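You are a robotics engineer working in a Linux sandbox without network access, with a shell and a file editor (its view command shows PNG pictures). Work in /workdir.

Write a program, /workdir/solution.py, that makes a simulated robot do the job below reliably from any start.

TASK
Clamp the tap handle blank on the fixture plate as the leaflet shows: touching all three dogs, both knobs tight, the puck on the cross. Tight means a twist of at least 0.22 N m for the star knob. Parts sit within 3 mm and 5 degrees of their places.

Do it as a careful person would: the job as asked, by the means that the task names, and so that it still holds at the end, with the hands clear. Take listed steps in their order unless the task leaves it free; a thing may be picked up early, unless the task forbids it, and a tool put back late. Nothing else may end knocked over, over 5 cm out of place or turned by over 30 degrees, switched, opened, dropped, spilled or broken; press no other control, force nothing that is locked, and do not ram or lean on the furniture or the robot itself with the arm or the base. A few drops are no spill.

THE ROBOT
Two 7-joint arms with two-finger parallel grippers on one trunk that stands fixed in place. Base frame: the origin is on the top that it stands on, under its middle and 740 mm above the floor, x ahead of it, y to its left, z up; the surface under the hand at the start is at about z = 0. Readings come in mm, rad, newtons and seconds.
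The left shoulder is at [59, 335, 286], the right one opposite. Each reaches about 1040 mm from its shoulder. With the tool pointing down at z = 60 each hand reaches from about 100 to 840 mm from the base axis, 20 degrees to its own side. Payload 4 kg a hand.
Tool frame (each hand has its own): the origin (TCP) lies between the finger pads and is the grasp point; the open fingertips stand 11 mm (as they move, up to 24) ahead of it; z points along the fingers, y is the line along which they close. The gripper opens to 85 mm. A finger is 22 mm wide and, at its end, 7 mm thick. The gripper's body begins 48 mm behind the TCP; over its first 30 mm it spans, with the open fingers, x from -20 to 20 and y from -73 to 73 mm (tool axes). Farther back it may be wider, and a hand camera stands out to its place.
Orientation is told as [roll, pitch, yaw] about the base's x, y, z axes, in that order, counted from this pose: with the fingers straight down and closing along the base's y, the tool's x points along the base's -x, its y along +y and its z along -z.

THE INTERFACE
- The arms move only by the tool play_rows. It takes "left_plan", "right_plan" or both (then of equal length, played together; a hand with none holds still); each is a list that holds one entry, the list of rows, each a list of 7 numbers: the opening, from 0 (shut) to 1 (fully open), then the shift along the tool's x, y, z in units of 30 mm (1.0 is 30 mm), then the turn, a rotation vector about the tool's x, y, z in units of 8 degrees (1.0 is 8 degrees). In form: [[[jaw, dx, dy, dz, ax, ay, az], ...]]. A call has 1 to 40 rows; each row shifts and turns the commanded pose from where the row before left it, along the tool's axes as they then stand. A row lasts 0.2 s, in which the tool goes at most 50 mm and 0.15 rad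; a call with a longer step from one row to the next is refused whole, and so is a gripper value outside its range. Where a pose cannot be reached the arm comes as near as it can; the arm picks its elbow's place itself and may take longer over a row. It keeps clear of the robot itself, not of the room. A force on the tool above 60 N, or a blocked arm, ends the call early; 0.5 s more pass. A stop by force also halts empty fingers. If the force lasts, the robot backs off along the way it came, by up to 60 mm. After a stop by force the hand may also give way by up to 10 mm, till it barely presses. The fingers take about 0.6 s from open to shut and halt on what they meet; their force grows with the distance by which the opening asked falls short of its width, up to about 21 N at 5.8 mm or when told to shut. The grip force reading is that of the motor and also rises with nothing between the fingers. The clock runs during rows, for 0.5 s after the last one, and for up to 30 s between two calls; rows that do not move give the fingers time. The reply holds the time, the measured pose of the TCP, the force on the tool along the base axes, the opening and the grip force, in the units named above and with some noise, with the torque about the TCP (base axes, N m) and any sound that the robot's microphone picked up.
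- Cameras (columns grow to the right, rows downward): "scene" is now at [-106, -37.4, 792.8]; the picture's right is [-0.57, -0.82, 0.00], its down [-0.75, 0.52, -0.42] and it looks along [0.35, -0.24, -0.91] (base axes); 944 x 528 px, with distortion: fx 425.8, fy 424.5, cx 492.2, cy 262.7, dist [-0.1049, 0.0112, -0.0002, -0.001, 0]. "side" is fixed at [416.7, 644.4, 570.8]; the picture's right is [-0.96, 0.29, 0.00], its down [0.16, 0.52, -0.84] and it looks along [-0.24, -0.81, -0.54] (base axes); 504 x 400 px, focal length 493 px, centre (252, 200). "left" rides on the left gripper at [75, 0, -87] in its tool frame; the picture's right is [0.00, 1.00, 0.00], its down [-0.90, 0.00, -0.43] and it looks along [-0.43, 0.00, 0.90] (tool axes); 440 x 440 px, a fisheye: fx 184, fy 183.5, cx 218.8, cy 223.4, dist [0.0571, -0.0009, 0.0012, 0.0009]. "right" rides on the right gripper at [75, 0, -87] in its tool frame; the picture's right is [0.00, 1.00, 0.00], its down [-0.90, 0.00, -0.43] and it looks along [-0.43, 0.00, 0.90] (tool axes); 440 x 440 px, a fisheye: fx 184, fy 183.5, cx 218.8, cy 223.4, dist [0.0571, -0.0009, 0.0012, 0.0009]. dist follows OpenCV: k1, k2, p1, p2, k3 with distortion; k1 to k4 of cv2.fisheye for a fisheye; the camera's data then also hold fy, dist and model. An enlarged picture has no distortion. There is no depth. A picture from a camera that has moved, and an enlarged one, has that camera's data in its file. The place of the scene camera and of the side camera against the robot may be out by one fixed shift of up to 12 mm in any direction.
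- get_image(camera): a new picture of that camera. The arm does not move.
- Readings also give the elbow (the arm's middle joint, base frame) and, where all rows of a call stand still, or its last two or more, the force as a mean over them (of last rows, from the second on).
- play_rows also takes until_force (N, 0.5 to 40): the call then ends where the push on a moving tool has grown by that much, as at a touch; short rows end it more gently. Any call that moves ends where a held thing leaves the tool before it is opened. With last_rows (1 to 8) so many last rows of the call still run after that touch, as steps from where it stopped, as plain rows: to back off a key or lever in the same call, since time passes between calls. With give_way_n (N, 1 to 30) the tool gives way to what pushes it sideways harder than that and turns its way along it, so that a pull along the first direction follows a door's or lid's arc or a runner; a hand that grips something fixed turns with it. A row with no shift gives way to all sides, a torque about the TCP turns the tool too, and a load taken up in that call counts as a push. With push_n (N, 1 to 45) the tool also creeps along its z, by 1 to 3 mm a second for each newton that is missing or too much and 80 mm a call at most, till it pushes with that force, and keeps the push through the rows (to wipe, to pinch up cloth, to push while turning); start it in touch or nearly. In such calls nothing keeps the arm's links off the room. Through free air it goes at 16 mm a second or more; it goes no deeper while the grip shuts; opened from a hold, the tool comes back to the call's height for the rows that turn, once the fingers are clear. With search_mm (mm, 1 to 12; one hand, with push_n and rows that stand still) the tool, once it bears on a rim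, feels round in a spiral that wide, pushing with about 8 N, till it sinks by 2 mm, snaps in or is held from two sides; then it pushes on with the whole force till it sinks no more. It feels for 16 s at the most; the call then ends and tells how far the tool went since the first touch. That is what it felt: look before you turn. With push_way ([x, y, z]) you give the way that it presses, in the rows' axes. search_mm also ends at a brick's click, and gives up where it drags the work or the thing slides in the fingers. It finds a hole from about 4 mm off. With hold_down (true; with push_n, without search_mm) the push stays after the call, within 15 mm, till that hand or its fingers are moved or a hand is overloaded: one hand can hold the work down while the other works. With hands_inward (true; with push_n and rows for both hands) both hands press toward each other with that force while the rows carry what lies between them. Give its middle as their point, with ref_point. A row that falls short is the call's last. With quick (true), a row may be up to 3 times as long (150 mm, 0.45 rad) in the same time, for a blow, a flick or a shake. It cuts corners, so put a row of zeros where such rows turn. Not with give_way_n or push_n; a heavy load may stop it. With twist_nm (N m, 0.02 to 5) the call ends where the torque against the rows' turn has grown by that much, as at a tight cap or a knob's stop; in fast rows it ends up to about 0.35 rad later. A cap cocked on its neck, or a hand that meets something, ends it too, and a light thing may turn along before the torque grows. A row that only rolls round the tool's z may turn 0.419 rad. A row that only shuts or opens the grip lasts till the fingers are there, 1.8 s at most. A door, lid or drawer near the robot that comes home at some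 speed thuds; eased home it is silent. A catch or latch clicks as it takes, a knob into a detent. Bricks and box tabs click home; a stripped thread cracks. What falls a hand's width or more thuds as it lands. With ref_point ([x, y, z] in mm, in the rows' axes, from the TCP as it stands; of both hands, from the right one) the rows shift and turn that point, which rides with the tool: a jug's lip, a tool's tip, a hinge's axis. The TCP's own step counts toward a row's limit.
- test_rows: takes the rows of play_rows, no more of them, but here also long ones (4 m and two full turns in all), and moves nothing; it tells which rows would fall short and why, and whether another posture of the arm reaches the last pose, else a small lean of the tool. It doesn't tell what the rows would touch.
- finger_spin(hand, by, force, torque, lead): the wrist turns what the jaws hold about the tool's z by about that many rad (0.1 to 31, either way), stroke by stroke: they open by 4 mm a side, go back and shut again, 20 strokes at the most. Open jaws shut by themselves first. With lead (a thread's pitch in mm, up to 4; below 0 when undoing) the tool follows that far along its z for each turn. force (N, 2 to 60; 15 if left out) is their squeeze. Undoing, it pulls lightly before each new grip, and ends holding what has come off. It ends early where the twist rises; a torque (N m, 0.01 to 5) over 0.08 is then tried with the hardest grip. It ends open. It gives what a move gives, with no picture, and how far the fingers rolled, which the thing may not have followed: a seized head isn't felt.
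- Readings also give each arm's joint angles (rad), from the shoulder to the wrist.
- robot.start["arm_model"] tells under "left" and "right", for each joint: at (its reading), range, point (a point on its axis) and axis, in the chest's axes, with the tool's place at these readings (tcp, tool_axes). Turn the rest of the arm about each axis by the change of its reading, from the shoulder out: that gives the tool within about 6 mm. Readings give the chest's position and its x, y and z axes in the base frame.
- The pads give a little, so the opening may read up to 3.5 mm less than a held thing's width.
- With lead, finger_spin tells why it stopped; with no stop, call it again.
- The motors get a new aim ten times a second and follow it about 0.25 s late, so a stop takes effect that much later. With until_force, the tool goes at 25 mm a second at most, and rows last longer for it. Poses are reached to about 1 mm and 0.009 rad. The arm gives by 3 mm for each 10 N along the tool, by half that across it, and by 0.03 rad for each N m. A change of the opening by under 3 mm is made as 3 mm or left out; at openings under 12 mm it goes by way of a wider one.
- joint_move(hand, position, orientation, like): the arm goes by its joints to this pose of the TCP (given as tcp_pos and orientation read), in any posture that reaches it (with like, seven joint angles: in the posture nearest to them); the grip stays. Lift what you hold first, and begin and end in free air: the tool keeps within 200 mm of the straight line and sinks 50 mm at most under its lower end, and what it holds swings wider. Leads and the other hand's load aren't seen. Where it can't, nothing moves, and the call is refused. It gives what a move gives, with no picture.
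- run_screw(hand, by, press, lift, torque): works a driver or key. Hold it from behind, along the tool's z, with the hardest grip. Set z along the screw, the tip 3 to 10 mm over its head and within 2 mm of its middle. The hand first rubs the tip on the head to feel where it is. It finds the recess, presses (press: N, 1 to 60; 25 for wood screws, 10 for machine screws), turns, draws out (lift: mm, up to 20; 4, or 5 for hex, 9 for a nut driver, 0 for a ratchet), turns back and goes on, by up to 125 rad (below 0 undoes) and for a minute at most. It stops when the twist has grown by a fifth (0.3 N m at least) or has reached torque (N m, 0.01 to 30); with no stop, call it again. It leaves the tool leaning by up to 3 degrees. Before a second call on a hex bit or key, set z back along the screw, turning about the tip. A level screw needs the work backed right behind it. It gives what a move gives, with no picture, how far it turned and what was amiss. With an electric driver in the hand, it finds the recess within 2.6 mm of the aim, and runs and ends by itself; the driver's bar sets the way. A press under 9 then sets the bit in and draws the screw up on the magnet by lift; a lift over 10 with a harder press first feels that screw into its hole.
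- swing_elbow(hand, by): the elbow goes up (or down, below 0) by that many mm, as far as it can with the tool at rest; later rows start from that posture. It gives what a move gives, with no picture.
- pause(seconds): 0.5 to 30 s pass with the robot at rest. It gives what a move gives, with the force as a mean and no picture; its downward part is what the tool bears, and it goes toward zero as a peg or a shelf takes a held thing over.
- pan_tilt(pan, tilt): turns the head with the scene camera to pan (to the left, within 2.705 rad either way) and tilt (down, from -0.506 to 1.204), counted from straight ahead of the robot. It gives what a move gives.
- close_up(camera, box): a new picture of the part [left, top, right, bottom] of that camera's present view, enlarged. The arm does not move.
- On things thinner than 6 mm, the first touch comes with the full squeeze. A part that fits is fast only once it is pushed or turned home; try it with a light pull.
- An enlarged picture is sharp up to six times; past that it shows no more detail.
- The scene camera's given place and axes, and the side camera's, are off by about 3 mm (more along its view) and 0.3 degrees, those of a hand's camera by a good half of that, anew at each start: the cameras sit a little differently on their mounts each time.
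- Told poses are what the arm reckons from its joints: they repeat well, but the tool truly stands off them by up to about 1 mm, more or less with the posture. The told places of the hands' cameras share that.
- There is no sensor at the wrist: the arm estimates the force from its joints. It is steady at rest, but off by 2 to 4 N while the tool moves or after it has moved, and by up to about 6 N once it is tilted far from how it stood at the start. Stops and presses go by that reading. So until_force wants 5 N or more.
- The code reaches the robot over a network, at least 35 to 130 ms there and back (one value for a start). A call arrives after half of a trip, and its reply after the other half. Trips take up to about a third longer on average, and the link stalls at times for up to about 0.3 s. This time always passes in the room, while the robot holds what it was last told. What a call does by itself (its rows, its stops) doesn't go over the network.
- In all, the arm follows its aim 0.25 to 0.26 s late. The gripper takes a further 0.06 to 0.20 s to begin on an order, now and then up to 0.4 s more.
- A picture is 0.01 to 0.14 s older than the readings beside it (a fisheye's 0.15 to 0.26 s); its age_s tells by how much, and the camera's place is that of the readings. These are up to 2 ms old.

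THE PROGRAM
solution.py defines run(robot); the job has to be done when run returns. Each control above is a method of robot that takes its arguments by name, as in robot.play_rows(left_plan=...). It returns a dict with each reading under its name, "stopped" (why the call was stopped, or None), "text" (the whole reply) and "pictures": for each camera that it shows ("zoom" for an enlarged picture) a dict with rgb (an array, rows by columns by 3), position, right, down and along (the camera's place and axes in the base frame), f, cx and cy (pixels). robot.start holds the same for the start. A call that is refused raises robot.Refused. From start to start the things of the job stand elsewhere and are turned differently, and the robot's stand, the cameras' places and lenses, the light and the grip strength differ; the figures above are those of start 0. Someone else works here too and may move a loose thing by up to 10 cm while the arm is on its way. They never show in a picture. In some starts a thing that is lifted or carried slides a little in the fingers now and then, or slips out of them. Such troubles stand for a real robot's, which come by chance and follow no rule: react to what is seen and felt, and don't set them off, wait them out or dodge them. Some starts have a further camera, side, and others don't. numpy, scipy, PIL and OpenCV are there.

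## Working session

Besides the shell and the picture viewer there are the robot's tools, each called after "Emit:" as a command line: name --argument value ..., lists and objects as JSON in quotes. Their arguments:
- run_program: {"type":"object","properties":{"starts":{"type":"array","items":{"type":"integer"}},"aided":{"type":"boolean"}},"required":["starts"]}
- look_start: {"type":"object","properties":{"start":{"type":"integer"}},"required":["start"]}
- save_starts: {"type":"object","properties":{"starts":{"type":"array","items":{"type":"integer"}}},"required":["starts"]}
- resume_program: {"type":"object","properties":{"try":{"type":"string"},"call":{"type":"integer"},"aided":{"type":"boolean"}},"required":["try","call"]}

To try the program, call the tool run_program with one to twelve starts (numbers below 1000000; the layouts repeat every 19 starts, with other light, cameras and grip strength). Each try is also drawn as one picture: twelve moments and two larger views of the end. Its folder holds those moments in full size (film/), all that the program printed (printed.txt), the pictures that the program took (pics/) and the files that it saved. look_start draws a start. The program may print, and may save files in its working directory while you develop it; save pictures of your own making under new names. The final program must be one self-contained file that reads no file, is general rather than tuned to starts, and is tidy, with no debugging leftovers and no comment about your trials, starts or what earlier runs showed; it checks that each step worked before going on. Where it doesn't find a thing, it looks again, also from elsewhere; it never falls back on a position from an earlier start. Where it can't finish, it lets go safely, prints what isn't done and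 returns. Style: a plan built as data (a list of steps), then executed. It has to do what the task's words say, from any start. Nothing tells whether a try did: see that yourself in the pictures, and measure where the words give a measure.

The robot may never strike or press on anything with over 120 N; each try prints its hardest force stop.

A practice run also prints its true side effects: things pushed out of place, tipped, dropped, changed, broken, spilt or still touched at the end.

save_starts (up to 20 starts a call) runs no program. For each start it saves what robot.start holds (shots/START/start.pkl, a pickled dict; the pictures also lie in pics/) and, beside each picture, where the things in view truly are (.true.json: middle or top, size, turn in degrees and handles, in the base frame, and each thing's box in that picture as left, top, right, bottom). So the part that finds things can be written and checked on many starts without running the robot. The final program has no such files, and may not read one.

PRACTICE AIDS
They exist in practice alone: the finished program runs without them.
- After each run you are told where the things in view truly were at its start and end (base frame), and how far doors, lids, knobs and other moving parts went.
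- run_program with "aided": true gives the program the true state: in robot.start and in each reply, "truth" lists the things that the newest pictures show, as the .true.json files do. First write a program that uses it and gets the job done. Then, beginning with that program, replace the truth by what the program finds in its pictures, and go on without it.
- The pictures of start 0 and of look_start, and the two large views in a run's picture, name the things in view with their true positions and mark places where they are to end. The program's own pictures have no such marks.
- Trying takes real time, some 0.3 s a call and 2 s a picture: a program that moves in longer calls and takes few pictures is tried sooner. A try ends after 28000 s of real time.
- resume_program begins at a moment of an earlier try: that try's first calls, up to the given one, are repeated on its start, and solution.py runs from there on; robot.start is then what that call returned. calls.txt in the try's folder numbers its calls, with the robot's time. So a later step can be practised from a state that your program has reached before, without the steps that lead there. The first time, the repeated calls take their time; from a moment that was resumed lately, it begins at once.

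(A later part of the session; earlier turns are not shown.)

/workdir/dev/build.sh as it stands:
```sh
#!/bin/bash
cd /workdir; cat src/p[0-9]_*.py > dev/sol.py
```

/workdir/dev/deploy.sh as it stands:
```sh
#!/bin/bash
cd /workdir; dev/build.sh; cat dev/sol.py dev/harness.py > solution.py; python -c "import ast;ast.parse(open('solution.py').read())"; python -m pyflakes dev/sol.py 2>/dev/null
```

```bash
cd /workdir; cat src/p5*.py
```

```text
# ---------------------------------------------------------------- finding things by their edges

COLOURS = {  # how well a pixel's log(red/green) and log(green/blue) fit a material, from 0 to 1
    'brass': lambda rg, gb: (gb - 0.45) / 0.2,
    'grey': lambda rg, gb: (0.33 - np.abs(rg + gb)) / 0.12,
    'blue': lambda rg, gb: (-rg - gb - 0.2) / 0.2,
    'steel': lambda rg, gb: (rg + gb + 0.4) / 0.2,
    'red': lambda rg, gb: (rg - 0.4) / 0.2,
    'plywood': lambda rg, gb: (rg + gb - 0.15) / 0.15,
    'fibreboard': lambda rg, gb: np.minimum(gb - rg - 0.01, gb - 0.1) / 0.06,
    'walnut': lambda rg, gb: np.minimum(rg - gb + 0.09, rg - 0.13) / 0.06,
}
DIRECTIONS = 12


class View:
    """An enlarged picture, reduced to its sharp edges and its colours."""

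    def __init__(self, camera, picture):
        self.camera, self.told = camera, picture_pose(picture)
        self.focal, self.middle = picture['f'], np.array([picture['cx'], picture['cy']])
        self.rgb = picture['rgb']
        self.size = np.array(self.rgb.shape[1::-1])
        self.hidden = np.zeros(self.rgb.shape[:2], np.uint8)
        smooth = cv2.GaussianBlur(self.rgb.astype(np.float32), (0, 0), 0.8)
        light = cv2.GaussianBlur(smooth, (0, 0), 3) + 15
        across, down = cv2.Sobel(smooth, -1, 1, 0) / light, cv2.Sobel(smooth, -1, 0, 1) / light
        xx, xy, yy = (cv2.transform(a * b, np.ones((1, 3))) for a, b in ((across, across), (across, down), (down, down)))
        self.normal = 0.5 * np.arctan2(2 * xy, xx - yy)
        slope = np.sqrt(xx + yy)
        rows, columns = np.indices(slope.shape, np.float32)
        cos, sin = np.cos(self.normal), np.sin(self.normal)
        far_back, back, ahead, far_ahead = (
            cv2.remap(slope, columns + step * cos, rows + step * sin, cv2.INTER_LINEAR, borderMode=cv2.BORDER_REPLICATE)
            for step in (-3, -1, 1, 3))
        self.offset = (ahead - back) / np.maximum(2 * (2 * slope - ahead - back), 1e-6)
        noise = np.percentile(slope[::3, ::3], 30)
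        crest = np.maximum(slope - (far_back + far_ahead) / 2 - 0.7 * noise, 0) * (np.abs(self.offset) < 0.7)
        self.strength = crest / (crest + 1.5 * noise + 0.01)

    @property
    def pose(self):
        return self.told @ self.camera.correction

    @property
    def eye(self):
        return origin(self.pose)

    def project(self, points):
        local = carry(inverse(self.pose), points)
        return self.middle + self.focal * local[..., :2] / np.maximum(local[..., 2:], 1)

    def rays(self, pixels):
        return np.c_[(pixels - self.middle) / self.focal, np.ones(len(pixels))] @ self.pose[:3, :3].T

    def onto_level(self, rays, height):
        return self.eye[:2] + rays[:, :2] * (height - self.eye[2]) / np.minimum(rays[:, 2:], -0.05)

    def cover(self, balls):
        """Marks what the balls (base frame) hide."""
        depth = carry(inverse(self.pose), balls[:, :3])[:, 2]
        for pixel, radius, z in zip(self.project(balls[:, :3]), balls[:, 3], depth):
            if z > radius + 10:
                cv2.circle(self.hidden, tuple(map(int, pixel)), int(self.focal * (radius + 1) / z), 1, -1)

    def cover_things(self, things):
        for thing in things:
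            for solid in SOLIDS[thing.kind]:
                corners = carry(thing.pose, np.vstack(rims_of(solid)))
                corners = corners[carry(inverse(self.pose), corners)[:, 2] > 60]
                if len(corners):
                    cv2.fillConvexPoly(self.hidden, cv2.convexHull(self.project(corners).astype(np.int32)), 1)

    def without(self, things):
        """The same view with the edges of these things taken out."""
        view = copy.copy(self)
        view.strength = self.strength.copy()
        for thing in things:
            points = outline(thing.kind, thing.pose, self.eye, 1.5)[0]
            radius = int(1.5 + self.focal / norm(thing.centre - self.eye))
            for pixel in self.project(points[self.shows(points)]).astype(int).tolist():
                cv2.circle(view.strength, pixel, radius, 0, -1)
        return view

    def footprint(self, nearest):
        """The corners of the part of the table that the view takes in."""
        places = self.onto_level(self.rays(self.size * np.array([[0, 0], [0, 1], [1, 0], [1, 1]])), 20)
        return np.clip([places.min(0), places.max(0)], [nearest, -830], [640, 830])

    def index(self, pixels):
        column, row = np.moveaxis(np.clip(np.rint(pixels), 0, self.size - 1).astype(int), -1, 0)
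        return row, column

    def shows(self, points):
        pixels = self.project(points)
        return ((pixels > 2) & (pixels < self.size - 3)).all(-1) & (self.hidden[self.index(pixels)] == 0)

    def colour_fit(self, colour, points):
        logs = np.log(self.rgb[self.index(self.project(points))] + 8.0) - self.camera.cast
        return np.clip(COLOURS[colour](logs[..., 0] - logs[..., 1], logs[..., 1] - logs[..., 2]), 0, 1)

    def edge_maps(self, corner, shape, cell, height):
        """The edges as seen on a level grid, one map for each direction, each edge spread by a cell."""
        rows, columns = np.nonzero((self.strength > 0.15) & (self.hidden == 0))
        pixels, normal = np.c_[columns, rows], self.normal[rows, columns]
        places = self.onto_level(self.rays(pixels), height)
        cells = np.rint((places - corner) / cell).astype(int)
        inside = ((cells >= 0) & (cells < shape)).all(1)
        along = self.onto_level(self.rays((pixels + np.c_[-np.sin(normal), np.cos(normal)])[inside]), height)
        maps = np.zeros((DIRECTIONS, *shape), np.float32)
        np.maximum.at(maps, (direction_of(along - places[inside]), *cells[inside].T), self.strength[rows, columns][inside])
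        maps = np.maximum(maps, 0.8 * np.maximum(np.roll(maps, 1, 0), np.roll(maps, -1, 0)))
        maps = np.array([0.3 * layer + 0.7 * cv2.dilate(layer, np.ones((3, 3))) for layer in maps])
        return maps - 0.6 * maps.mean(0)

    def match(self, points, tangents, reach):
        """For model edges: their normals, how far along these the picture's edges lie, and how good these are."""
        sight = points - self.eye
        normals = unit(np.cross(sight, tangents))
        pixels = self.project(points)
        along = unit(self.project(points + 0.1 * tangents) - pixels)
        across = along[:, ::-1] * [1, -1]
        per_mm = ((self.project(points + 0.1 * normals) - pixels) * across).sum(1)[:, None] / 0.1
        steps = np.linspace(-2, 2, int(np.clip(5 * reach * np.median(np.abs(per_mm)), 7, 61)) | 1) * reach
        index = self.index(pixels[:, None] + (steps * per_mm)[..., None] * across[:, None])
        normal = np.stack([np.cos(self.normal[index]), np.sin(self.normal[index])], -1)
        found = np.stack(index[::-1], -1) + np.clip(self.offset[index], -1, 1)[..., None] * normal
        gaps = ((found - pixels[:, None]) * across[:, None]).sum(-1) / per_mm
        quality = self.strength[index] * (normal * across[:, None]).sum(-1) ** 12 * np.exp(-0.5 * (gaps / reach) ** 2)
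        best = np.arange(len(points)), quality.argmax(1)
        return normals, gaps[best], quality[best]


def direction_of(vectors):
    return np.rint(np.arctan2(vectors[:, 1], vectors[:, 0]) / np.pi * DIRECTIONS).astype(int) % DIRECTIONS


def outline(kind, pose, eye, spacing):
    """Evenly spread points on the edges of a thing that show from the eye, and the edges' directions there."""
    eye = carry(inverse(pose), eye[None])[0]
    starts, ends = [], []
    for solid in SOLIDS[kind]:
        upper, lower = rims_of(solid)
        sides = np.diff(lower, axis=0)
        facing = (eye[0] - lower[:-1, 0]) * sides[:, 1] > (eye[1] - lower[:-1, 1]) * sides[:, 0]
        corners = (facing != np.roll(facing, 1)) | (facing & (not solid.round))
        for a, b, shown in ((upper, upper[1:], facing | (eye[2] > solid.high)),
                            (lower, lower[1:], facing | (eye[2] < solid.low)), (upper, lower[:-1], corners)):
            starts.append(a[:-1][shown])
            ends.append(b[shown])
    for line in MARKS.get(kind, ()):
        if eye[2] > line[0, 2]:
            starts.append(line[:-1])
            ends.append(line[1:])
    starts, edges = np.vstack(starts), np.vstack(ends) - np.vstack(starts)
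    lengths = norm(np.cross(edges, unit(eye - starts))) + 1e-6
    total = np.cumsum(lengths)
    marks = np.arange(spacing / 2, total[-1], spacing)
    which = np.searchsorted(total, marks)
    points = starts[which] + edges[which] * (1 - (total[which] - marks) / lengths[which])[:, None]
    sight = sight_lines(points, eye)
    shown = np.min([solid_distance(solid, sight).min(1) for solid in SOLIDS[kind]], 0) > -0.3
    return carry(pose, points[shown]), unit(edges[which][shown]) @ pose[:3, :3].T


def sight_lines(points, eye):
    return points[:, None] + unit(eye - points)[:, None] * np.array([1.5, 3, 6, 10, 15, 21, 28, 36, 46, 58])[:, None]


@functools.cache
def skin_of(kind):
    """A kind's colour, and points just inside the solids that have it."""
    solids = [solid for solid in SOLIDS[kind] if solid.colour]
    points = []
    for solid in solids:
        rim = np.vstack([rim[:-1:max(1, len(rim) // 6)] for rim in rims_of(solid)])
        inward = [solid.x, solid.y, (solid.low + solid.high) / 2] - rim
        points.append(rim + 0.05 * inward + 1.5 * unit(inward))
    return (solids[0].colour, np.vstack(points)) if solids else (None, None)


def search(kind, views, rests, low, high, heights, cell, count):
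    """The likeliest poses of a kind with its middle between the places low and high and at one of the heights."""
    height, middle = np.mean(heights), Thing(kind, np.eye(4)).centre
    border = int((EXTENT[kind] * (2 if kind == 'leaflet' else 1) + np.ptp(heights)) / cell) + 4
    inner = np.ceil((high - low) / cell).astype(int) + 1
    corner, shape = low - border * cell, inner + 2 * border
    colour, skin = skin_of(kind)
    level = np.stack([*grid(*(corner[i] + cell * np.arange(shape[i]) for i in range(2))), np.full(shape.prod(), height)], -1)
    layers = [[*view.edge_maps(corner, shape, cell, height),
               (view.colour_fit(colour, level) - 1).reshape(shape).astype(np.float32) if colour else None]
              for view in views]
    centre = np.r_[(low + high) / 2, height]
    slack = int(np.ptp(heights) / 2 / cell) + 1
    found = []
    for rest in rests:
        pose = shift(*centre) @ rest @ shift(*-middle)
        totals = np.zeros((len(heights), *inner), np.float32)
        for view, maps in zip(views, layers):
            points, tangents = outline(kind, pose, view.eye, max(2.5 * cell, EXTENT[kind] / 12))
            places = view.onto_level(points - view.eye, height)
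            directions = direction_of(view.onto_level(points + 0.1 * tangents - view.eye, height) - places)
            parts = [(places, directions, 1 / (len(places) + 6))]
            if colour:
                parts.append((view.onto_level(carry(pose, skin) - view.eye, height), [DIRECTIONS] * len(skin), 0.4 / len(skin)))
            score = 0
            for places, channels, weight in parts:
                cells = np.clip(np.rint((places - centre[:2]) / cell).astype(int) + border - slack, 0, 2 * (border - slack))
                total = np.zeros(inner + 2 * slack, np.float32)
                for channel, (i, j) in zip(channels, cells.tolist()):
                    total += maps[channel][i:i + len(total), j:j + total.shape[1]]
                score = score + weight * total
            slant = (centre - view.eye)[:2] / (view.eye[2] - height)
            for total, z in zip(totals, heights):
                i, j = np.clip(np.rint(slant * (z - height) / cell).astype(int) + slack, 0, 2 * slack)
                total += score[i:i + inner[0], j:j + inner[1]]
        best = totals.max(0)
        for _ in range(min(count, 4)):
            i, j = np.unravel_index(best.argmax(), best.shape)
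            place = np.r_[low + cell * np.array([i, j]), heights[totals[:, i, j].argmax()]]
            found.append((best[i, j] / len(views), shift(*(place - centre)) @ pose))
            near = int(12 / cell)
            best[max(0, i - near):i + near, max(0, j - near):j + near] = -9
    return sorted(found, key=lambda item: -item[0])


def in_sight(points, thing, view, world):
    """Which points of a thing lie in a view, with no other thing before them."""
    shown = view.shows(points)
    if world:
        shown &= world.distance_to_things(sight_lines(points, view.eye), ignore=[thing]).min(1) > -1
    return shown


def evidence(thing, view, world, reach):
    """The thing's edges that the view can show, matched with the picture's; and the share of all edges that they are."""
    points, tangents = outline(thing.kind, thing.pose, view.eye, np.clip(EXTENT[thing.kind] / 35, 1, 4))
    shown = in_sight(points, thing, view, world)
    if not shown.any():
        return points[:0], points[:0], points[:0, 0], points[:0, 0], 0.0
    return points[shown], *view.match(points[shown], tangents[shown], reach), shown.mean()


def support(thing, views, world=None):
    """How well the views bear a thing's pose out (0 to 1), and the share of its edges that they can show."""
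    matches = [evidence(thing, view, world, 0.25 + 0.7 * norm(thing.centre - view.eye) / view.focal) for view in views]
    quality = np.concatenate([match[3] for match in matches])
    score = quality.sum() / (len(quality) + 10)
    colour, skin = skin_of(thing.kind)
    if colour:
        points = carry(thing.pose, skin)
        fits = np.concatenate([view.colour_fit(colour, points)[in_sight(points, thing, view, world)] for view in views])
        score *= min(1, 0.3 + 1.4 * fits.mean()) if len(fits) else 1
    for view, ((height, colour), side) in itertools.product(views, zip(FACES.get(thing.kind, ()), (1, -1))):
        points = carry(thing.pose, circle(14, 0, 0, height))
        shown = in_sight(points, thing, view, world)
        if shown.any() and angle(view.eye - thing.centre, side * thing.pose[:3, 2]) < 70:
            score *= 0.65 + 0.35 * view.colour_fit(colour, points[shown]).mean()
    return score, max(match[4] for match in matches)


ANY_WAY = np.eye(6)
LEVEL = np.eye(6)[[0, 1, 2, 5]]
SLIDING = np.eye(6)[[0, 1, 5]]


def fit(thing, views, freedom, world=None, reaches=(2.0, 1.4, 1.0, 0.7, 0.5, 0.4)):
    """Moves a thing within its freedom (rows of shifts and turns) until its edges lie on those of the views."""
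    for reach in reaches:
        points, normals, gaps, quality = (np.concatenate(parts) for parts in
                                          zip(*(evidence(thing, view, world, reach)[:4] for view in views)))
        jacobian = np.c_[normals, np.cross(points - thing.centre, normals) / 20] @ freedom.T
        step = robust_step(jacobian, gaps, quality, reach, 0.15 * np.eye(len(freedom))) @ freedom
        thing.pose = shift(*step[:3]) @ thing.pose
        thing.turn_by(step[3:] / 20)
    return thing


def robust_step(jacobian, gaps, quality, reach, damping, pull=0.0):
    weights = quality
    for _ in range(3):
        step = np.linalg.solve(jacobian.T * weights @ jacobian + damping, jacobian.T * weights @ gaps + pull)
        weights = quality / (1 + ((gaps - jacobian @ step) / (0.5 * reach)) ** 2)
    return step


def calibrate(plate, views, world=None):
    """Finds the plate's place together with how the cameras of the views sit on their mounts."""
    cameras = list(dict.fromkeys(view.camera for view in views))
    prior = np.concatenate([[0, 0, 0]] + [camera.stiffness for camera in cameras])
    for reach in (5, 4, 3, 2, 1.4, 1.0, 0.7, 0.5, 0.4):
        jacobians, gaps, weights = [], [], []
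        for view in views:
            points, normals, gap, quality, _ = evidence(plate, view, world, reach)
            jacobian = np.zeros((len(points), len(prior)))
            jacobian[:, :3] = np.c_[normals, np.cross(points - plate.centre, normals)] @ SLIDING.T
            first, axes = 3 + 6 * cameras.index(view.camera), view.pose[:3, :3]
            jacobian[:, first:first + 6] = -np.c_[normals @ axes, np.cross(points - view.eye, normals) @ axes]
            jacobians.append(jacobian)
            gaps.append(gap)
            weights.append(quality)
        state = np.concatenate([[0, 0, 0]] + [np.r_[origin(camera.correction), rotation_between(np.eye(4), camera.correction)]
                                              for camera in cameras])
        step = robust_step(np.vstack(jacobians), np.concatenate(gaps), np.concatenate(weights), reach,
                           np.diag(prior + 1e-3), -prior * state)
        plate.pose = shift(*step[:2]) @ plate.pose @ turn(Z, np.degrees(step[2]))
        for camera, change in zip(cameras, step[3:].reshape(-1, 6)):
            camera.correction = camera.correction @ frame(spin(change[3:]), change[:3])


@dataclass(frozen=True)
class Sweep:
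    """How an overview is searched for a kind."""
    rests: np.ndarray
    height: float  # of the thing's centre
    cell: float
    window: float  # the width searched with one perspective, as a share of the eye's height
    nearest: float = -50.0  # how far ahead of the robot the search begins


SWEEPS = {
    'plate': Sweep(turn(Z, np.arange(0, 360, 3.0)), 9, 3, 1.0),
    'board': Sweep(turn(Z, np.arange(0, 360, 3.0)), 6, 3, 1.0),
    'leaflet': Sweep(turn(Z, np.arange(-20, 21, 2.0)) @ turn(Y, -59.0), 131, 4, 0.12, 420),
    'blank': Sweep(turn(Z, np.arange(0, 180, 2.0)), 32, 3, 0.6),
    'strip': Sweep(turn(Z, np.arange(0, 180, 2.0)), 24, 3, 1.0),
    'bar': Sweep(turn(Z, np.arange(0, 360, 5.0)), 26, 2.5, 0.6),
    'puck': Sweep(attitudes((0, 40, 110), 45), 20, 2, 0.35),
    'dog': Sweep(np.vstack([attitudes((0, 45), 45), attitudes((95,), 20)]), 24, 2, 0.2),
    'knob': Sweep(np.vstack([attitudes((0,), spins=range(0, 60, 15)), attitudes((45,), 45, (0, 30))]), 24, 2, 0.25),
    'post': Sweep(np.vstack([attitudes((0, 45), 45), attitudes((95,), 15)]), 26, 2, 0.18),
}
CLOSE_RESTS = {
    'puck': attitudes((0, 35, 60, 90, 120, 150, 180), 20),
    'dog': attitudes((0, 25, 48, 70, 90, 105, 180), 15),
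    'knob': np.vstack([attitudes((0, 180), spins=range(0, 60, 10)), attitudes((30, 52), 20, (0, 20, 40)),
                       attitudes((90, 135), 20, (30,))]),
    'post': attitudes((0, 25, 48, 70, 90, 102, 180), 15),
}
WIDE_REACHES = (5, 3, 2, 1.4, 1.0, 0.7, 0.5, 0.4)
CONFIRMED = 0.42  # the support from which a thing counts as found
CONVINCING = 0.5  # the support from which no other pose is tried for a thing that is where it was expected


def sightings(kind, views):
    """Rough guesses of where things of a kind are in overviews, the likeliest first."""
    sweep, found = SWEEPS[kind], []
    for view in views:
        low, high = view.footprint(sweep.nearest)
        counts = np.ceil((high - low) / (sweep.window * view.eye[2])).astype(int)
        for index in np.ndindex(*counts):
            first, last = (low + (high - low) * (np.array(index) + side) / counts for side in (0, 1))
            found += search(kind, [view], sweep.rests, first, last, [sweep.height], sweep.cell, PARTS.get(kind, 1))
    guesses = []
    for score, pose in sorted(found, key=lambda item: -item[0]):
        guess = Thing(kind, pose)
        if score > 0.13 and len(guesses) < 8 \
                and all(norm(guess.centre - other.centre) > min(EXTENT[kind] / 2, 40) for other in guesses):
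            guesses.append(guess)
    return guesses


def levelled(thing):
    """A copy of a thing that is turned upright."""
    level = copy.copy(thing)
    level.turn_by(np.radians(tilt(thing.pose)) * unit(np.cross(thing.pose[:3, 2], Z)))
    return level


def identify(guess, views, world):
    """The pose that close views from several sides bear out best for a thing near the guess, with its support."""
    kind, place = guess.kind, guess.centre
    if is_round(kind):
        rests, reach, cell, reaches = CLOSE_RESTS[kind], 20, 1.2, WIDE_REACHES[2:]
    else:
        yaws, pitches, rolls = grid(heading(guess.pose) + np.add.outer(range(0, SYMMETRY[kind], 180), range(-6, 7, 2)).ravel(),
                                    (0, -6, 6, -13, 13), (0, -20, 20))
        rests, reach, cell, reaches = turn(Z, yaws) @ turn(Y, pitches) @ turn(X, rolls), 25, 2.0, WIDE_REACHES[1:]
    heights = np.arange(max(4, place[2] - 22), place[2] + 23, 2.0)
    rated = []
    for _, pose in search(kind, views, rests, place[:2] - reach, place[:2] + reach, heights, cell, 1)[:7]:
        thing = fit(Thing(kind, pose), views, ANY_WAY, world, reaches)
        rated.append((support(thing, views, world)[0], thing))
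        if tilt(thing.pose) < (8 if is_round(kind) else 15):
            level = fit(levelled(thing), views, LEVEL, world, reaches)
            rated.append((support(level, views, world)[0] * 1.12, level))
    return max(rated, key=lambda item: item[0])
```

```bash
cd /workdir; dev/deploy.sh; wc -l solution.py
```

```text
1964 solution.py
```

Emit:
run_program --starts '[76,78,81,84,85,90]' --aided true

```text
start 76: the program ran to its end; ended at 883 s after 559 calls; force stops 0; side effects: none; picture: runs/027_start76/film.png
truly, at the start (base frame, mm): fixture plate middle [247.0, -143.0, 35.0], turned 168.0 degrees; brass stop dog middle [181.0, 112.0, 30.0], turned 21.0 degrees; brass stop dog middle [401.0, 197.0, 30.0], turned 150.0 degrees; brass stop dog middle [271.0, 208.0, 18.0], turned -171.0 degrees; fiberboard spoil strip middle [300.0, -611.0, 26.0], turned -1.0 degrees; walnut tap handle blank middle [302.0, -524.0, 34.0], turned -1.0 degrees; touch-off puck middle [271.0, 13.0, 20.0], turned -90.0 degrees; heel post middle [177.0, 6.0, 35.0], turned -9.0 degrees; clamp bar middle [244.0, -444.0, 28.0], turned -91.0 degrees; heel post middle [320.0, 164.0, 23.0], turned 40.0 degrees; clamp bar middle [364.0, -447.0, 28.0], turned -91.0 degrees; star knob middle [333.0, 109.0, 24.0], turned -9.0 degrees; star knob middle [329.0, 33.0, 24.0], turned -134.0 degrees; fixture leaflet middle [558.0, -214.0, 133.0], turned -91.0 degrees; pin board middle [290.0, 100.0, 14.0], turned -90.0 degrees; green t-shirt middle [548.0, 578.0, 48.0], its own corners (two of the hem, then the upper outer ends) [[642.0, 586.0, 7.0], [537.0, 559.0, 6.0], [628.0, 707.0, 16.0], [617.0, 518.0, 5.0]], the middle of its top edge [437.0, 610.0, 9.0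], 12% lying open
truly, at the end (base frame, mm): fixture plate middle [247.0, -143.0, 35.0], turned 168.0 degrees; brass stop dog middle [144.0, -194.0, 22.0], turned 93.0 degrees; brass stop dog middle [277.0, -220.0, 22.0], turned -112.0 degrees; brass stop dog middle [375.0, -195.0, 22.0], turned 123.0 degrees; fiberboard spoil strip middle [243.0, -177.0, 22.0], turned -11.0 degrees; walnut tap handle blank middle [243.0, -177.0, 38.0], turned -11.0 degrees; touch-off puck middle [242.0, -178.0, 58.0], turned -112.0 degrees; heel post middle [349.0, -97.0, 27.0], turned -100.0 degrees; clamp bar middle [164.0, -101.0, 56.0], turned 168.0 degrees; heel post middle [172.0, -61.0, 27.0], turned -97.0 degrees; clamp bar middle [340.0, -138.0, 56.0], turned 169.0 degrees; star knob middle [163.0, -105.0, 73.0], turned 62.0 degrees; star knob middle [339.0, -142.0, 73.0], turned -105.0 degrees; folded green t-shirt middle [143.0, 616.0, 29.0], turned -89.0 degrees; folded green t-shirt middle [160.0, 621.0, 9.0], turned -91.0 degrees; stock board middle [302.0, -526.0, 11.0], turned -91.0 degrees
544s Trouble with "put the knob at (90, -20)": something has moved at the knob
882s The blank is clamped.
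sim 882s real 1585s cpu 36s calls 559 pics 147 mem 221

start 78: the program ran to its end; ended at 1099 s after 656 calls; force stops 0; side effects: none; picture: runs/027_start78/film.png
truly, at the start (base frame, mm): fixture plate middle [220.0, -100.0, 35.0], turned -90.0 degrees; brass stop dog middle [284.0, 282.0, 30.0], turned 72.0 degrees; brass stop dog middle [279.0, 244.0, 30.0], turned 173.0 degrees; brass stop dog middle [269.0, 103.0, 30.0], turned -154.0 degrees; fiberboard spoil strip middle [315.0, -543.0, 26.0], turned -2.0 degrees; walnut tap handle blank middle [317.0, -456.0, 34.0], turned -2.0 degrees; touch-off puck middle [322.0, 105.0, 20.0], turned -11.0 degrees; heel post middle [90.0, 264.0, 11.0], turned -93.0 degrees; clamp bar middle [259.0, -376.0, 28.0], turned -92.0 degrees; heel post middle [271.0, 145.0, 35.0], turned -169.0 degrees; clamp bar middle [379.0, -380.0, 28.0], turned -92.0 degrees; star knob middle [364.0, 263.0, 24.0], turned -146.0 degrees; star knob middle [218.0, 136.0, 24.0], turned 83.0 degrees; fixture leaflet middle [497.0, -72.0, 133.0], turned -86.0 degrees; green t-shirt middle [498.0, 678.0, 48.0], its own corners (two of the hem, then the upper outer ends) [[592.0, 686.0, 7.0], [487.0, 658.0, 6.0], [579.0, 807.0, 16.0], [567.0, 618.0, 5.0]], the middle of its top edge [388.0, 710.0, 9.0], 12% lying open; shirt tub middle [490.0, 700.0, 43.0], turned -90.0 degrees
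truly, at the end (base frame, mm): fixture plate middle [221.0, -100.0, 35.0], turned -90.0 degrees; brass stop dog middle [246.0, 35.0, 22.0], turned 79.0 degrees; brass stop dog middle [291.0, -55.0, 22.0], turned -146.0 degrees; brass stop dog middle [292.0, -190.0, 22.0], turned 166.0 degrees; fiberboard spoil strip middle [256.0, -97.0, 22.0], turned 90.0 degrees; walnut tap handle blank middle [256.0, -97.0, 38.0], turned 90.0 degrees; touch-off puck middle [257.0, -97.0, 58.0], turned -72.0 degrees; heel post middle [156.0, -190.0, 27.0], turned -136.0 degrees; clamp bar middle [197.0, -187.0, 56.0], turned -118.0 degrees; heel post middle [156.0, -10.0, 27.0], turned -105.0 degrees; clamp bar middle [198.0, -7.0, 50.0], turned -124.0 degrees; star knob middle [201.0, -190.0, 73.0], turned 109.0 degrees; star knob middle [201.0, -10.0, 73.0], turned -153.0 degrees; blue towel middle [122.0, -697.0, 24.0], its own corners [[117.0, -642.0, 1.0], [-6.0, -675.0, 15.0], [116.0, -745.0, 48.0], [248.0, -610.0, 1.0]], 22% lying open; folded green t-shirt middle [94.0, 716.0, 29.0], turned -89.0 degrees; folded green t-shirt middle [111.0, 721.0, 9.0], turned -91.0 degrees
437s Trouble with "put the post at (90, -65)": the fingers met something on their way to the post
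471s Trouble with "put the post at (90, -65)": the fingers met something on their way to the post
505s Trouble with "put the post at (90, -65)": the fingers met something on their way to the post
1016s Trouble with "put the bar at (-90, -20)": there is no way to take the bar
1023s Trouble with "put the bar at (-90, -20)": there is no way to take the bar
1030s Trouble with "put the bar at (-90, -20)": there is no way to take the bar
1039s Trouble with "put the bar at (-90, -20)": there is no way to take the bar
1046s Trouble with "put the bar at (-90, -20)": there is no way to take the bar
1054s Trouble with "put the bar at (-90, -20)": there is no way to take the bar
1062s Trouble with "put the bar at (-90, -20)": there is no way to take the bar
1069s Trouble with "put the bar at (-90, -20)": there is no way to take the bar
1077s Trouble with "put the bar at (-90, -20)": there is no way to take the bar
1085s Trouble with "put the bar at (-90, -20)": there is no way to take the bar
1093s Trouble with "put the bar at (-90, -20)": there is no way to take the bar
1099s Not done: put the bar at (-90, -20); put the bar at (90, -20); check the plate at (0, 0)
sim 1099s real 1835s cpu 70s calls 656 pics 190 mem 221

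start 81: the program ran to its end; ended at 827 s after 575 calls; force stops 0; side effects: none; picture: runs/027_start81/film.png
truly, at the start (base frame, mm): fixture plate middle [270.0, -150.0, 35.0], turned -90.0 degrees; brass stop dog middle [262.0, 41.0, 18.0], turned -121.0 degrees; brass stop dog middle [220.0, 258.0, 18.0], turned 22.0 degrees; brass stop dog middle [405.0, 9.0, 8.0], turned 1.0 degrees; fiberboard spoil strip middle [293.0, -557.0, 26.0], turned 0.0 degrees; walnut tap handle blank middle [292.0, -470.0, 34.0], turned 0.0 degrees; touch-off puck middle [314.0, 64.0, 20.0], turned 33.0 degrees; heel post middle [271.0, 262.0, 15.0], turned 178.0 degrees; clamp bar middle [232.0, -392.0, 28.0], turned -90.0 degrees; heel post middle [404.0, 103.0, 35.0], turned 166.0 degrees; clamp bar middle [352.0, -391.0, 28.0], turned -90.0 degrees; star knob middle [373.0, 228.0, 24.0], turned 27.0 degrees; star knob middle [386.0, 157.0, 24.0], turned -86.0 degrees; fixture leaflet middle [570.0, -277.0, 133.0], turned -93.0 degrees; pin board middle [290.0, 150.0, 14.0], turned -90.0 degrees; stock board middle [292.0, -472.0, 11.0], turned -90.0 degrees
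truly, at the end (base frame, mm): fixture plate middle [270.0, -150.0, 35.0], turned -90.0 degrees; brass stop dog middle [295.0, -14.0, 22.0], turned -134.0 degrees; brass stop dog middle [340.0, -105.0, 22.0], turned -13.0 degrees; brass stop dog middle [340.0, -240.0, 22.0], turned 34.0 degrees; fiberboard spoil strip middle [305.0, -147.0, 22.0], turned 90.0 degrees; walnut tap handle blank middle [305.0, -147.0, 38.0], turned 90.0 degrees; touch-off puck middle [314.0, 64.0, 20.0], turned 33.0 degrees; heel post middle [271.0, 262.0, 15.0], turned 178.0 degrees; clamp bar middle [228.0, -15.0, 24.0], turned 180.0 degrees; heel post middle [404.0, 103.0, 35.0], turned 166.0 degrees; clamp bar middle [228.0, -172.0, 24.0], turned 0.0 degrees; star knob middle [373.0, 228.0, 24.0], turned 27.0 degrees; star knob middle [386.0, 157.0, 24.0], turned -86.0 degrees; folded green t-shirt middle [143.0, 666.0, 29.0], turned -89.0 degrees; folded green t-shirt middle [160.0, 671.0, 9.0], turned -91.0 degrees; blue towel middle [172.0, -747.0, 24.0], its own corners [[168.0, -692.0, 1.0], [44.0, -725.0, 15.0], [167.0, -795.0, 48.0], [299.0, -660.0, 1.0]], 22% lying open
350s Trouble with "put the strip at (-2.4, 34.9)": the fingers closed to 0 mm, which is not the width of the strip
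366s Trouble with "put the strip at (-2.4, 34.9)": there is no way to take the strip
372s Trouble with "put the strip at (-2.4, 34.9)": there is no way to take the strip
449s Trouble with "put the blank at (-2.4, 34.9)": something has moved at the blank
827s Not done: put the post at (-90, -65); put the post at (90, -65); put the bar at (-90, -20); put the bar at (90, -20); put the knob at (-90, -20); put the knob at (90, -20); snug the blank at (-2.4, 34
sim 827s real 1376s cpu 41s calls 575 pics 165 mem 221

start 84: the program ran to its end; ended at 914 s after 549 calls; force stops 0; side effects: none; picture: runs/027_start84/film.png
truly, at the start (base frame, mm): fixture plate middle [232.0, -108.0, 35.0], turned 176.0 degrees; brass stop dog middle [268.0, 141.0, 18.0], turned 80.0 degrees; brass stop dog middle [160.0, 214.0, 13.0], turned -78.0 degrees; brass stop dog middle [169.0, 346.0, 18.0], turned -98.0 degrees; fiberboard spoil strip middle [293.0, -456.0, 26.0], turned -1.0 degrees; walnut tap handle blank middle [294.0, -369.0, 34.0], turned -1.0 degrees; touch-off puck middle [364.0, 359.0, 15.0], turned 80.0 degrees; heel post middle [242.0, 272.0, 31.0], turned 20.0 degrees; clamp bar middle [235.0, -290.0, 28.0], turned -91.0 degrees; heel post middle [197.0, 139.0, 15.0], turned 39.0 degrees; clamp bar middle [355.0, -292.0, 28.0], turned -91.0 degrees; star knob middle [360.0, 300.0, 24.0], turned 90.0 degrees; star knob middle [390.0, 169.0, 24.0], turned -85.0 degrees; fixture leaflet middle [569.0, 26.0, 133.0], turned -89.0 degrees; green t-shirt middle [548.0, 728.0, 48.0], its own corners (two of the hem, then the upper outer ends) [[642.0, 736.0, 7.0], [537.0, 709.0, 6.0], [628.0, 857.0, 16.0], [617.0, 668.0, 5.0]], the middle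 of its top edge [437.0, 760.0, 9.0], 12% lying open; pin board middle [290.0, 250.0, 14.0], turned -90.0 degrees
truly, at the end (base frame, mm): fixture plate middle [232.0, -107.0, 35.0], turned 176.0 degrees; brass stop dog middle [272.0, -181.0, 22.0], turned 32.0 degrees; brass stop dog middle [137.0, -171.0, 22.0], turned -155.0 degrees; brass stop dog middle [365.0, -142.0, 22.0], turned -60.0 degrees; fiberboard spoil strip middle [232.0, -142.0, 22.0], turned -4.0 degrees; walnut tap handle blank middle [232.0, -142.0, 38.0], turned -4.0 degrees; touch-off puck middle [231.0, -142.0, 58.0], turned 152.0 degrees; heel post middle [326.0, -49.0, 27.0], turned 176.0 degrees; clamp bar middle [143.0, -77.0, 56.0], turned 176.0 degrees; heel post middle [146.0, -36.0, 27.0], turned -119.0 degrees; clamp bar middle [322.0, -90.0, 56.0], turned 176.0 degrees; star knob middle [323.0, -94.0, 73.0], turned 26.0 degrees; star knob middle [143.0, -81.0, 73.0], turned -169.0 degrees; blue towel middle [172.0, -647.0, 24.0], its own corners [[168.0, -592.0, 1.0], [44.0, -625.0, 15.0], [167.0, -695.0, 48.0], [299.0, -560.0, 1.0]], 22% lying open; folded green t-shirt middle [143.0, 766.0, 29.0], turned -89.0 degrees; folded green t-shirt middle [160.0, 771.0, 9.0], turned -91.0 degrees
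446s Trouble with "put the post at (-90, -65)": no free way for the right hand
914s The blank is clamped.
sim 914s real 1565s cpu 40s calls 549 pics 149 mem 221

start 85: the program ran to its end; ended at 872 s after 548 calls; force stops 0; side effects: none; picture: runs/027_start85/film.png
truly, at the start (base frame, mm): fixture plate middle [266.0, -75.0, 35.0], turned -26.0 degrees; brass stop dog middle [246.0, 235.0, 30.0], turned -98.0 degrees; brass stop dog middle [263.0, 349.0, 30.0], turned 93.0 degrees; brass stop dog middle [312.0, 189.0, 30.0], turned -41.0 degrees; fiberboard spoil strip middle [325.0, -498.0, 26.0], turned 0.0 degrees; walnut tap handle blank middle [326.0, -411.0, 34.0], turned 0.0 degrees; touch-off puck middle [206.0, 357.0, 16.0], turned 81.0 degrees; heel post middle [317.0, 246.0, 35.0], turned -98.0 degrees; clamp bar middle [266.0, -333.0, 28.0], turned -90.0 degrees; heel post middle [244.0, 168.0, 35.0], turned 126.0 degrees; clamp bar middle [386.0, -333.0, 28.0], turned -90.0 degrees; star knob middle [367.0, 325.0, 24.0], turned -45.0 degrees; star knob middle [388.0, 225.0, 24.0], turned -75.0 degrees; fixture leaflet middle [560.0, -50.0, 133.0], turned -90.0 degrees; pin board middle [290.0, 250.0, 14.0], turned -90.0 degrees
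truly, at the end (base frame, mm): fixture plate middle [267.0, -74.0, 35.0], turned -26.0 degrees; brass stop dog middle [378.0, -49.0, 22.0], turned -64.0 degrees; brass stop dog middle [156.0, 8.0, 22.0], turned -41.0 degrees; brass stop dog middle [257.0, 9.0, 22.0], turned -12.0 degrees; fiberboard spoil strip middle [280.0, -41.0, 22.0], turned -26.0 degrees; walnut tap handle blank middle [280.0, -41.0, 38.0], turned 154.0 degrees; touch-off puck middle [279.0, -42.0, 58.0], turned -180.0 degrees; heel post middle [320.0, -171.0, 27.0], turned 178.0 degrees; clamp bar middle [176.0, -57.0, 56.0], turned -25.0 degrees; heel post middle [158.0, -94.0, 27.0], turned -164.0 degrees; clamp bar middle [339.0, -134.0, 56.0], turned -26.0 degrees; star knob middle [339.0, -131.0, 73.0], turned 174.0 degrees; star knob middle [177.0, -53.0, 73.0], turned -1.0 degrees; blue towel middle [172.0, -647.0, 24.0], its own corners [[168.0, -592.0, 1.0], [44.0, -625.0, 15.0], [167.0, -695.0, 48.0], [299.0, -560.0, 1.0]], 22% lying open; folded green t-shirt middle [143.0, 766.0, 29.0], turned -89.0 degrees; folded green t-shirt middle [160.0, 771.0, 9.0], turned -91.0 degrees
871s The blank is clamped.
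sim 871s real 1541s cpu 35s calls 548 pics 143 mem 221

start 90: the program ran to its end; ended at 2029 s after 1311 calls; force stops 0; side effects: none; picture: runs/027_start90/film.png
truly, at the start (base frame, mm): fixture plate middle [268.0, -79.0, 35.0], turned 164.0 degrees; brass stop dog middle [184.0, 353.0, 30.0], turned 92.0 degrees; brass stop dog middle [243.0, 290.0, 27.0], turned -20.0 degrees; brass stop dog middle [133.0, 228.0, 8.0], turned -96.0 degrees; fiberboard spoil strip middle [303.0, -452.0, 26.0], turned 8.0 degrees; walnut tap handle blank middle [291.0, -366.0, 34.0], turned 8.0 degrees; touch-off puck middle [279.0, 140.0, 16.0], turned -82.0 degrees; heel post middle [455.0, 248.0, 11.0], turned 85.0 degrees; clamp bar middle [221.0, -297.0, 28.0], turned -82.0 degrees; heel post middle [138.0, 209.0, 11.0], turned 85.0 degrees; clamp bar middle [340.0, -281.0, 28.0], turned -82.0 degrees; star knob middle [392.0, 321.0, 24.0], turned -12.0 degrees; star knob middle [358.0, 189.0, 24.0], turned -145.0 degrees; fixture leaflet middle [570.0, -15.0, 133.0], turned -90.0 degrees; green t-shirt middle [548.0, 728.0, 48.0], its own corners (two of the hem, then the upper outer ends) [[642.0, 736.0, 7.0], [537.0, 708.0, 6.0], [629.0, 857.0, 16.0], [617.0, 668.0, 5.0]], the middle of its top edge [438.0, 760.0, 9.0], 12% lying open; pin board middle [286.0, 248.0, 14.0], turned -94.0 degrees
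truly, at the end (base frame, mm): fixture plate middle [268.0, -81.0, 35.0], turned 165.0 degrees; brass stop dog middle [393.0, -140.0, 22.0], turned -28.0 degrees; brass stop dog middle [293.0, -161.0, 22.0], turned -27.0 degrees; brass stop dog middle [163.0, -126.0, 22.0], turned -146.0 degrees; fiberboard spoil strip middle [262.0, -116.0, 22.0], turned -15.0 degrees; walnut tap handle blank middle [262.0, -115.0, 38.0], turned -15.0 degrees; touch-off puck middle [279.0, 140.0, 16.0], turned -82.0 degrees; heel post middle [372.0, -42.0, 27.0], turned 81.0 degrees; clamp bar middle [363.0, -80.0, 56.0], turned 165.0 degrees; heel post middle [198.0, 5.0, 27.0], turned 131.0 degrees; clamp bar middle [188.0, -35.0, 56.0], turned 166.0 degrees; star knob middle [361.0, -85.0, 73.0], turned -116.0 degrees; star knob middle [187.0, -39.0, 81.0], turned -25.0 degrees; blue towel middle [172.0, -647.0, 24.0], its own corners [[167.0, -592.0, 1.0], [44.0, -625.0, 15.0], [166.0, -695.0, 48.0], [298.0, -560.0, 1.0]], 22% lying open; folded green t-shirt middle [144.0, 766.0, 29.0], turned -89.0 degrees; folded green t-shirt middle [161.0, 771.0, 9.0], turned -91.0 degrees
1019s Trouble with "put the knob at (-90, -20)": not found: knob
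1255s Trouble with "put the knob at (90, -20)": something has moved at the knob
1506s Trouble with "tighten the knob at (90, -20)": something has moved at the knob
1539s Trouble with "put the bar at (90, -20)": there is no way to take the bar
1546s Trouble with "put the bar at (90, -20)": there is no way to take the bar
1570s Trouble with "put the bar at (90, -20)": there is no way to take the bar
1635s Trouble with "put the bar at (90, -20)": not found: bar
1689s Trouble with "put the bar at (90, -20)": not found: bar
1746s Trouble with "put the bar at (90, -20)": not found: bar
1804s Trouble with "put the bar at (90, -20)": not found: bar
1817s Trouble with "put the bar at (90, -20)": there is no way to take the bar
1894s Trouble with "put the bar at (90, -20)": not found: bar
1960s Trouble with "put the bar at (90, -20)": not found: bar
2026s Trouble with "put the bar at (90, -20)": not found: bar
2029s Not done: put the bar at (90, -20); tighten the knob at (90, -20); put the puck at (-2.4, 34.9); check the plate at (0, 0)
sim 2029s real 3583s cpu 167s calls 1311 pics 489 mem 221
```

```bash
cd /workdir; for s in 76 84 85; do echo == $s; grep -E 'STEP (snug|square|tighten|check)|LOCATE|GAPS|PINCHED|SEAT.*knob' runs/027_start$s/log.txt | cut -c1-210; done
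```

```text
== 76
[ 248.1 c159] STEP snug the strip at (-2.4, 34.9) cpu 25
[ 250.0 c161]  LOCATE strip off [ 6.4 -3.9] 0.2 err [-0.2 -1.2 -0. ] trueT0 yaw-12.0 [0.52] pic 59
[ 288.6 c184]  PINCHED plate[247,-143,35]y168t0 dog[144,-193,22]y90t0 dog[277,-221,22]y-114t0 dog[374,-195,22]y123t0 strip[241,-178,22]y-12t0 blank[302,-524,34]y-1t0
[ 288.6 c184] STEP snug the strip at (-2.4, 34.9) cpu 26
[ 290.6 c186]  LOCATE strip off [1.5 0.2] 0.1 err [-0.3 -0.4 -0. ] trueT0 yaw-12.0 [0.51] pic 63
[ 319.9 c207] STEP snug the blank at (-2.4, 34.9) cpu 26
[ 321.2 c209]  LOCATE blank off [ 5.6 -3.9] 0.4 err [-0.9 -1.4 -0. ] trueT0 yaw-12.0 [0.59] pic 69
[ 356.3 c232]  PINCHED plate[247,-143,35]y168t0 dog[144,-193,22]y93t0 dog[277,-220,22]y-112t0 dog[375,-195,22]y124t1 strip[243,-177,22]y-11t0 blank[243,-177,38]y-11t0
[ 356.3 c232] STEP snug the blank at (-2.4, 34.9) cpu 27
[ 357.7 c234]  LOCATE blank off [-1.  -0.3] 0.1 err [ 0.3 -1.1 -0. ] trueT0 yaw-11.0 [0.6] pic 73
[ 363.4 c240]  GAPS blank [0.34, 0.01, 0.19] pic 76 dog tilts ['1', '0', '0']
[ 537.4 c359]  SEAT True knob err [-1.  -1.1  0. ] trueT0 yaw-132.0
[ 565.6 c384]  SEAT True knob err [-0.5 -0.5  1.1] trueT1 yaw48.0
[ 570.2 c389] STEP snug the blank at (-2.4, 34.9) cpu 32
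[ 571.5 c391]  LOCATE blank off [-0.7 -0.3] 0.3 err [ 0.4 -1.4 -0. ] trueT0 yaw-11.0 [0.5] pic 116
[ 576.4 c397]  GAPS blank [0.36, 0.15, 0.29] pic 119 dog tilts ['0', '0', '0']
[ 576.4 c397] STEP square the bar at (-90, -20) cpu 33
[ 578.1 c399]  LOCATE bar off [ 1.5 -0.2] 0.2 err [-0.4  0.2 -0. ] trueT0 yaw168.0 [0.69] pic 120
[ 578.1 c399] STEP square the bar at (90, -20) cpu 33
[ 579.9 c401]  LOCATE bar off [ 0.1 -0.4] 0.1 err [ 0.4 -0.6 -0. ] trueT0 yaw168.0 [0.67] pic 121
[ 579.9 c401] STEP tighten the knob at (-90, -20) cpu 33
[ 694.0 c448] STEP tighten the knob at (90, -20) cpu 33
[ 876.8 c549]  GAPS blank [0.12, 0.4, 0.98] pic 140 dog tilts ['0', '0', '0']
[ 876.8 c549] STEP check the plate at (0, 0) cpu 35
== 84
[ 347.7 c207] STEP snug the strip at (-2.4, 34.9) cpu 31
[ 349.0 c209]  LOCATE strip off [ 5.4 -4. ] 0.2 err [ 0.1  1.2 -0. ] trueT0 yaw-4.0 [0.46] pic 75
[ 379.9 c230]  PINCHED plate[232,-108,35]y176t0 dog[272,-181,22]y33t0 dog[137,-172,22]y-155t0 dog[365,-142,22]y-56t0 strip[231,-143,22]y-4t0 blank[294,-369,34]y-1t0
[ 379.9 c230] STEP snug the strip at (-2.4, 34.9) cpu 31
[ 381.3 c232]  LOCATE strip off [-0.4  0. ] 0.1 err [ 1.4  0.2 -0. ] trueT0 yaw-4.0 [0.63] pic 79
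[ 406.7 c252] STEP snug the blank at (-2.4, 34.9) cpu 32
[ 407.9 c254]  LOCATE blank off [ 2.2 -3.7] 0.4 err [ 1.9 -0.2 -0. ] trueT0 yaw-4.0 [0.39] pic 85
[ 439.6 c275]  PINCHED plate[232,-108,35]y176t0 dog[272,-181,22]y32t0 dog[137,-172,22]y-155t0 dog[365,-142,22]y-60t1 strip[232,-143,22]y-4t0 blank[232,-143,38]y-4t0
[ 439.6 c275] STEP snug the blank at (-2.4, 34.9) cpu 32
[ 441.0 c277]  LOCATE blank off [-1.4  0.6] 0.2 err [ 1.4  0.1 -0. ] trueT0 yaw-4.0 [0.53] pic 89
[ 446.3 c283]  GAPS blank [0.22, -0.03, -0.37] pic 92 dog tilts ['1', '0', '0']
[ 611.6 c385]  SEAT True knob err [ 1.1 -0.5  1.2] trueT0 yaw-4.0
[ 633.0 c402]  SEAT True knob err [ 0.3  0.1 -0.3] trueT1 yaw176.0
[ 636.7 c407] STEP snug the blank at (-2.4, 34.9) cpu 37
[ 638.6 c409]  LOCATE blank off [-0.7  0.4] 0.2 err [-0.5 -0.3 -0. ] trueT0 yaw-4.0 [0.53] pic 123
[ 644.5 c415]  GAPS blank [0.18, -0.06, -0.31] pic 126 dog tilts ['0', '0', '0']
[ 644.5 c415] STEP square the bar at (-90, -20) cpu 37
[ 646.6 c417]  LOCATE bar off [ 0.9 -0.9] 0.1 err [-0.6  0.1 -0. ] trueT0 yaw176.0 [0.69] pic 127
[ 646.6 c417] STEP square the bar at (90, -20) cpu 37
[ 648.5 c419]  LOCATE bar off [ 0.3 -0.8] 0.2 err [-0.6  0.1 -0. ] trueT0 yaw176.0 [0.64] pic 128
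[ 648.5 c419] STEP tighten the knob at (-90, -20) cpu 38
[ 757.9 c466] STEP tighten the knob at (90, -20) cpu 38
[ 906.0 c539]  GAPS blank [0.3, -0.27, -0.21] pic 142 dog tilts ['1', '0', '0']
[ 906.0 c539] STEP check the plate at (0, 0) cpu 40
== 85
[ 265.9 c161] STEP snug the strip at (-2.4, 34.9) cpu 25
[ 267.1 c163]  LOCATE strip off [ 7.4 -4.4] 0.1 err [ 0.1 -1.2 -0. ] trueT0 yaw-26.0 [0.55] pic 59
[ 298.4 c184]  PINCHED plate[267,-74,35]y-25t0 dog[378,-49,22]y-64t0 dog[156,7,22]y-42t0 dog[257,9,22]y-11t0 strip[281,-42,22]y-26t0 blank[326,-411,34]y0t0
[ 298.4 c184] STEP snug the strip at (-2.4, 34.9) cpu 26
[ 299.6 c186]  LOCATE strip off [ 0.7 -0.4] 0.5 err [-0.4 -1.  -0. ] trueT0 yaw-26.0 [0.74] pic 63
[ 331.1 c206] STEP snug the blank at (-2.4, 34.9) cpu 26
[ 332.4 c208]  LOCATE blank off [ 9.8 -2.9] 0.9 err [ 0.5 -1.7 -0. ] trueT0 yaw154.0 [0.57] pic 69
[ 366.2 c232]  PINCHED plate[267,-74,35]y-25t0 dog[378,-49,22]y-64t0 dog[156,7,22]y-41t0 dog[257,9,22]y-12t0 strip[280,-41,22]y-26t0 blank[280,-41,38]y154t0
[ 366.2 c232] STEP snug the blank at (-2.4, 34.9) cpu 27
[ 367.8 c234]  LOCATE blank off [-0.5 -0.6] 0.0 err [-1.1 -2.2 -0. ] trueT0 yaw154.0 [0.61] pic 73
[ 373.8 c240]  GAPS blank [0.26, 0.01, 0.53] pic 76 dog tilts ['0', '0', '0']
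[ 504.0 c335]  SEAT True knob err [-0.2 -1.1  0.8] trueT1 yaw-25.0
[ 532.0 c353]  SEAT True knob err [-0.2  0.6  0.7] trueT0 yaw154.0
[ 536.1 c358] STEP snug the blank at (-2.4, 34.9) cpu 30
[ 537.4 c360]  LOCATE blank off [ 0.5 -0.3] 0.2 err [ 0.2 -2.1 -0. ] trueT0 yaw154.0 [0.56] pic 107
[ 543.3 c366]  GAPS blank [-0.0, 0.17, 0.36] pic 110 dog tilts ['0', '0', '0']
[ 543.3 c366] STEP square the bar at (-90, -20) cpu 30
[ 545.2 c368]  LOCATE bar off [ 0.5 -0.7] 0.2 err [ 0.1 -0.8 -0. ] trueT0 yaw-25.0 [0.53] pic 111
[ 545.2 c368] STEP square the bar at (90, -20) cpu 30
[ 547.1 c370]  LOCATE bar off [ 1.4 -0.8] 0.2 err [ 0.  -1.7 -0. ] trueT0 yaw-26.0 [0.59] pic 112
[ 547.1 c370] STEP tighten the knob at (-90, -20) cpu 31
[ 671.9 c424] STEP tighten the knob at (90, -20) cpu 31
[ 864.4 c538]  GAPS blank [0.05, 0.36, 0.55] pic 136 dog tilts ['0', '0', '0']
[ 864.4 c538] STEP check the plate at (0, 0) cpu 34
```

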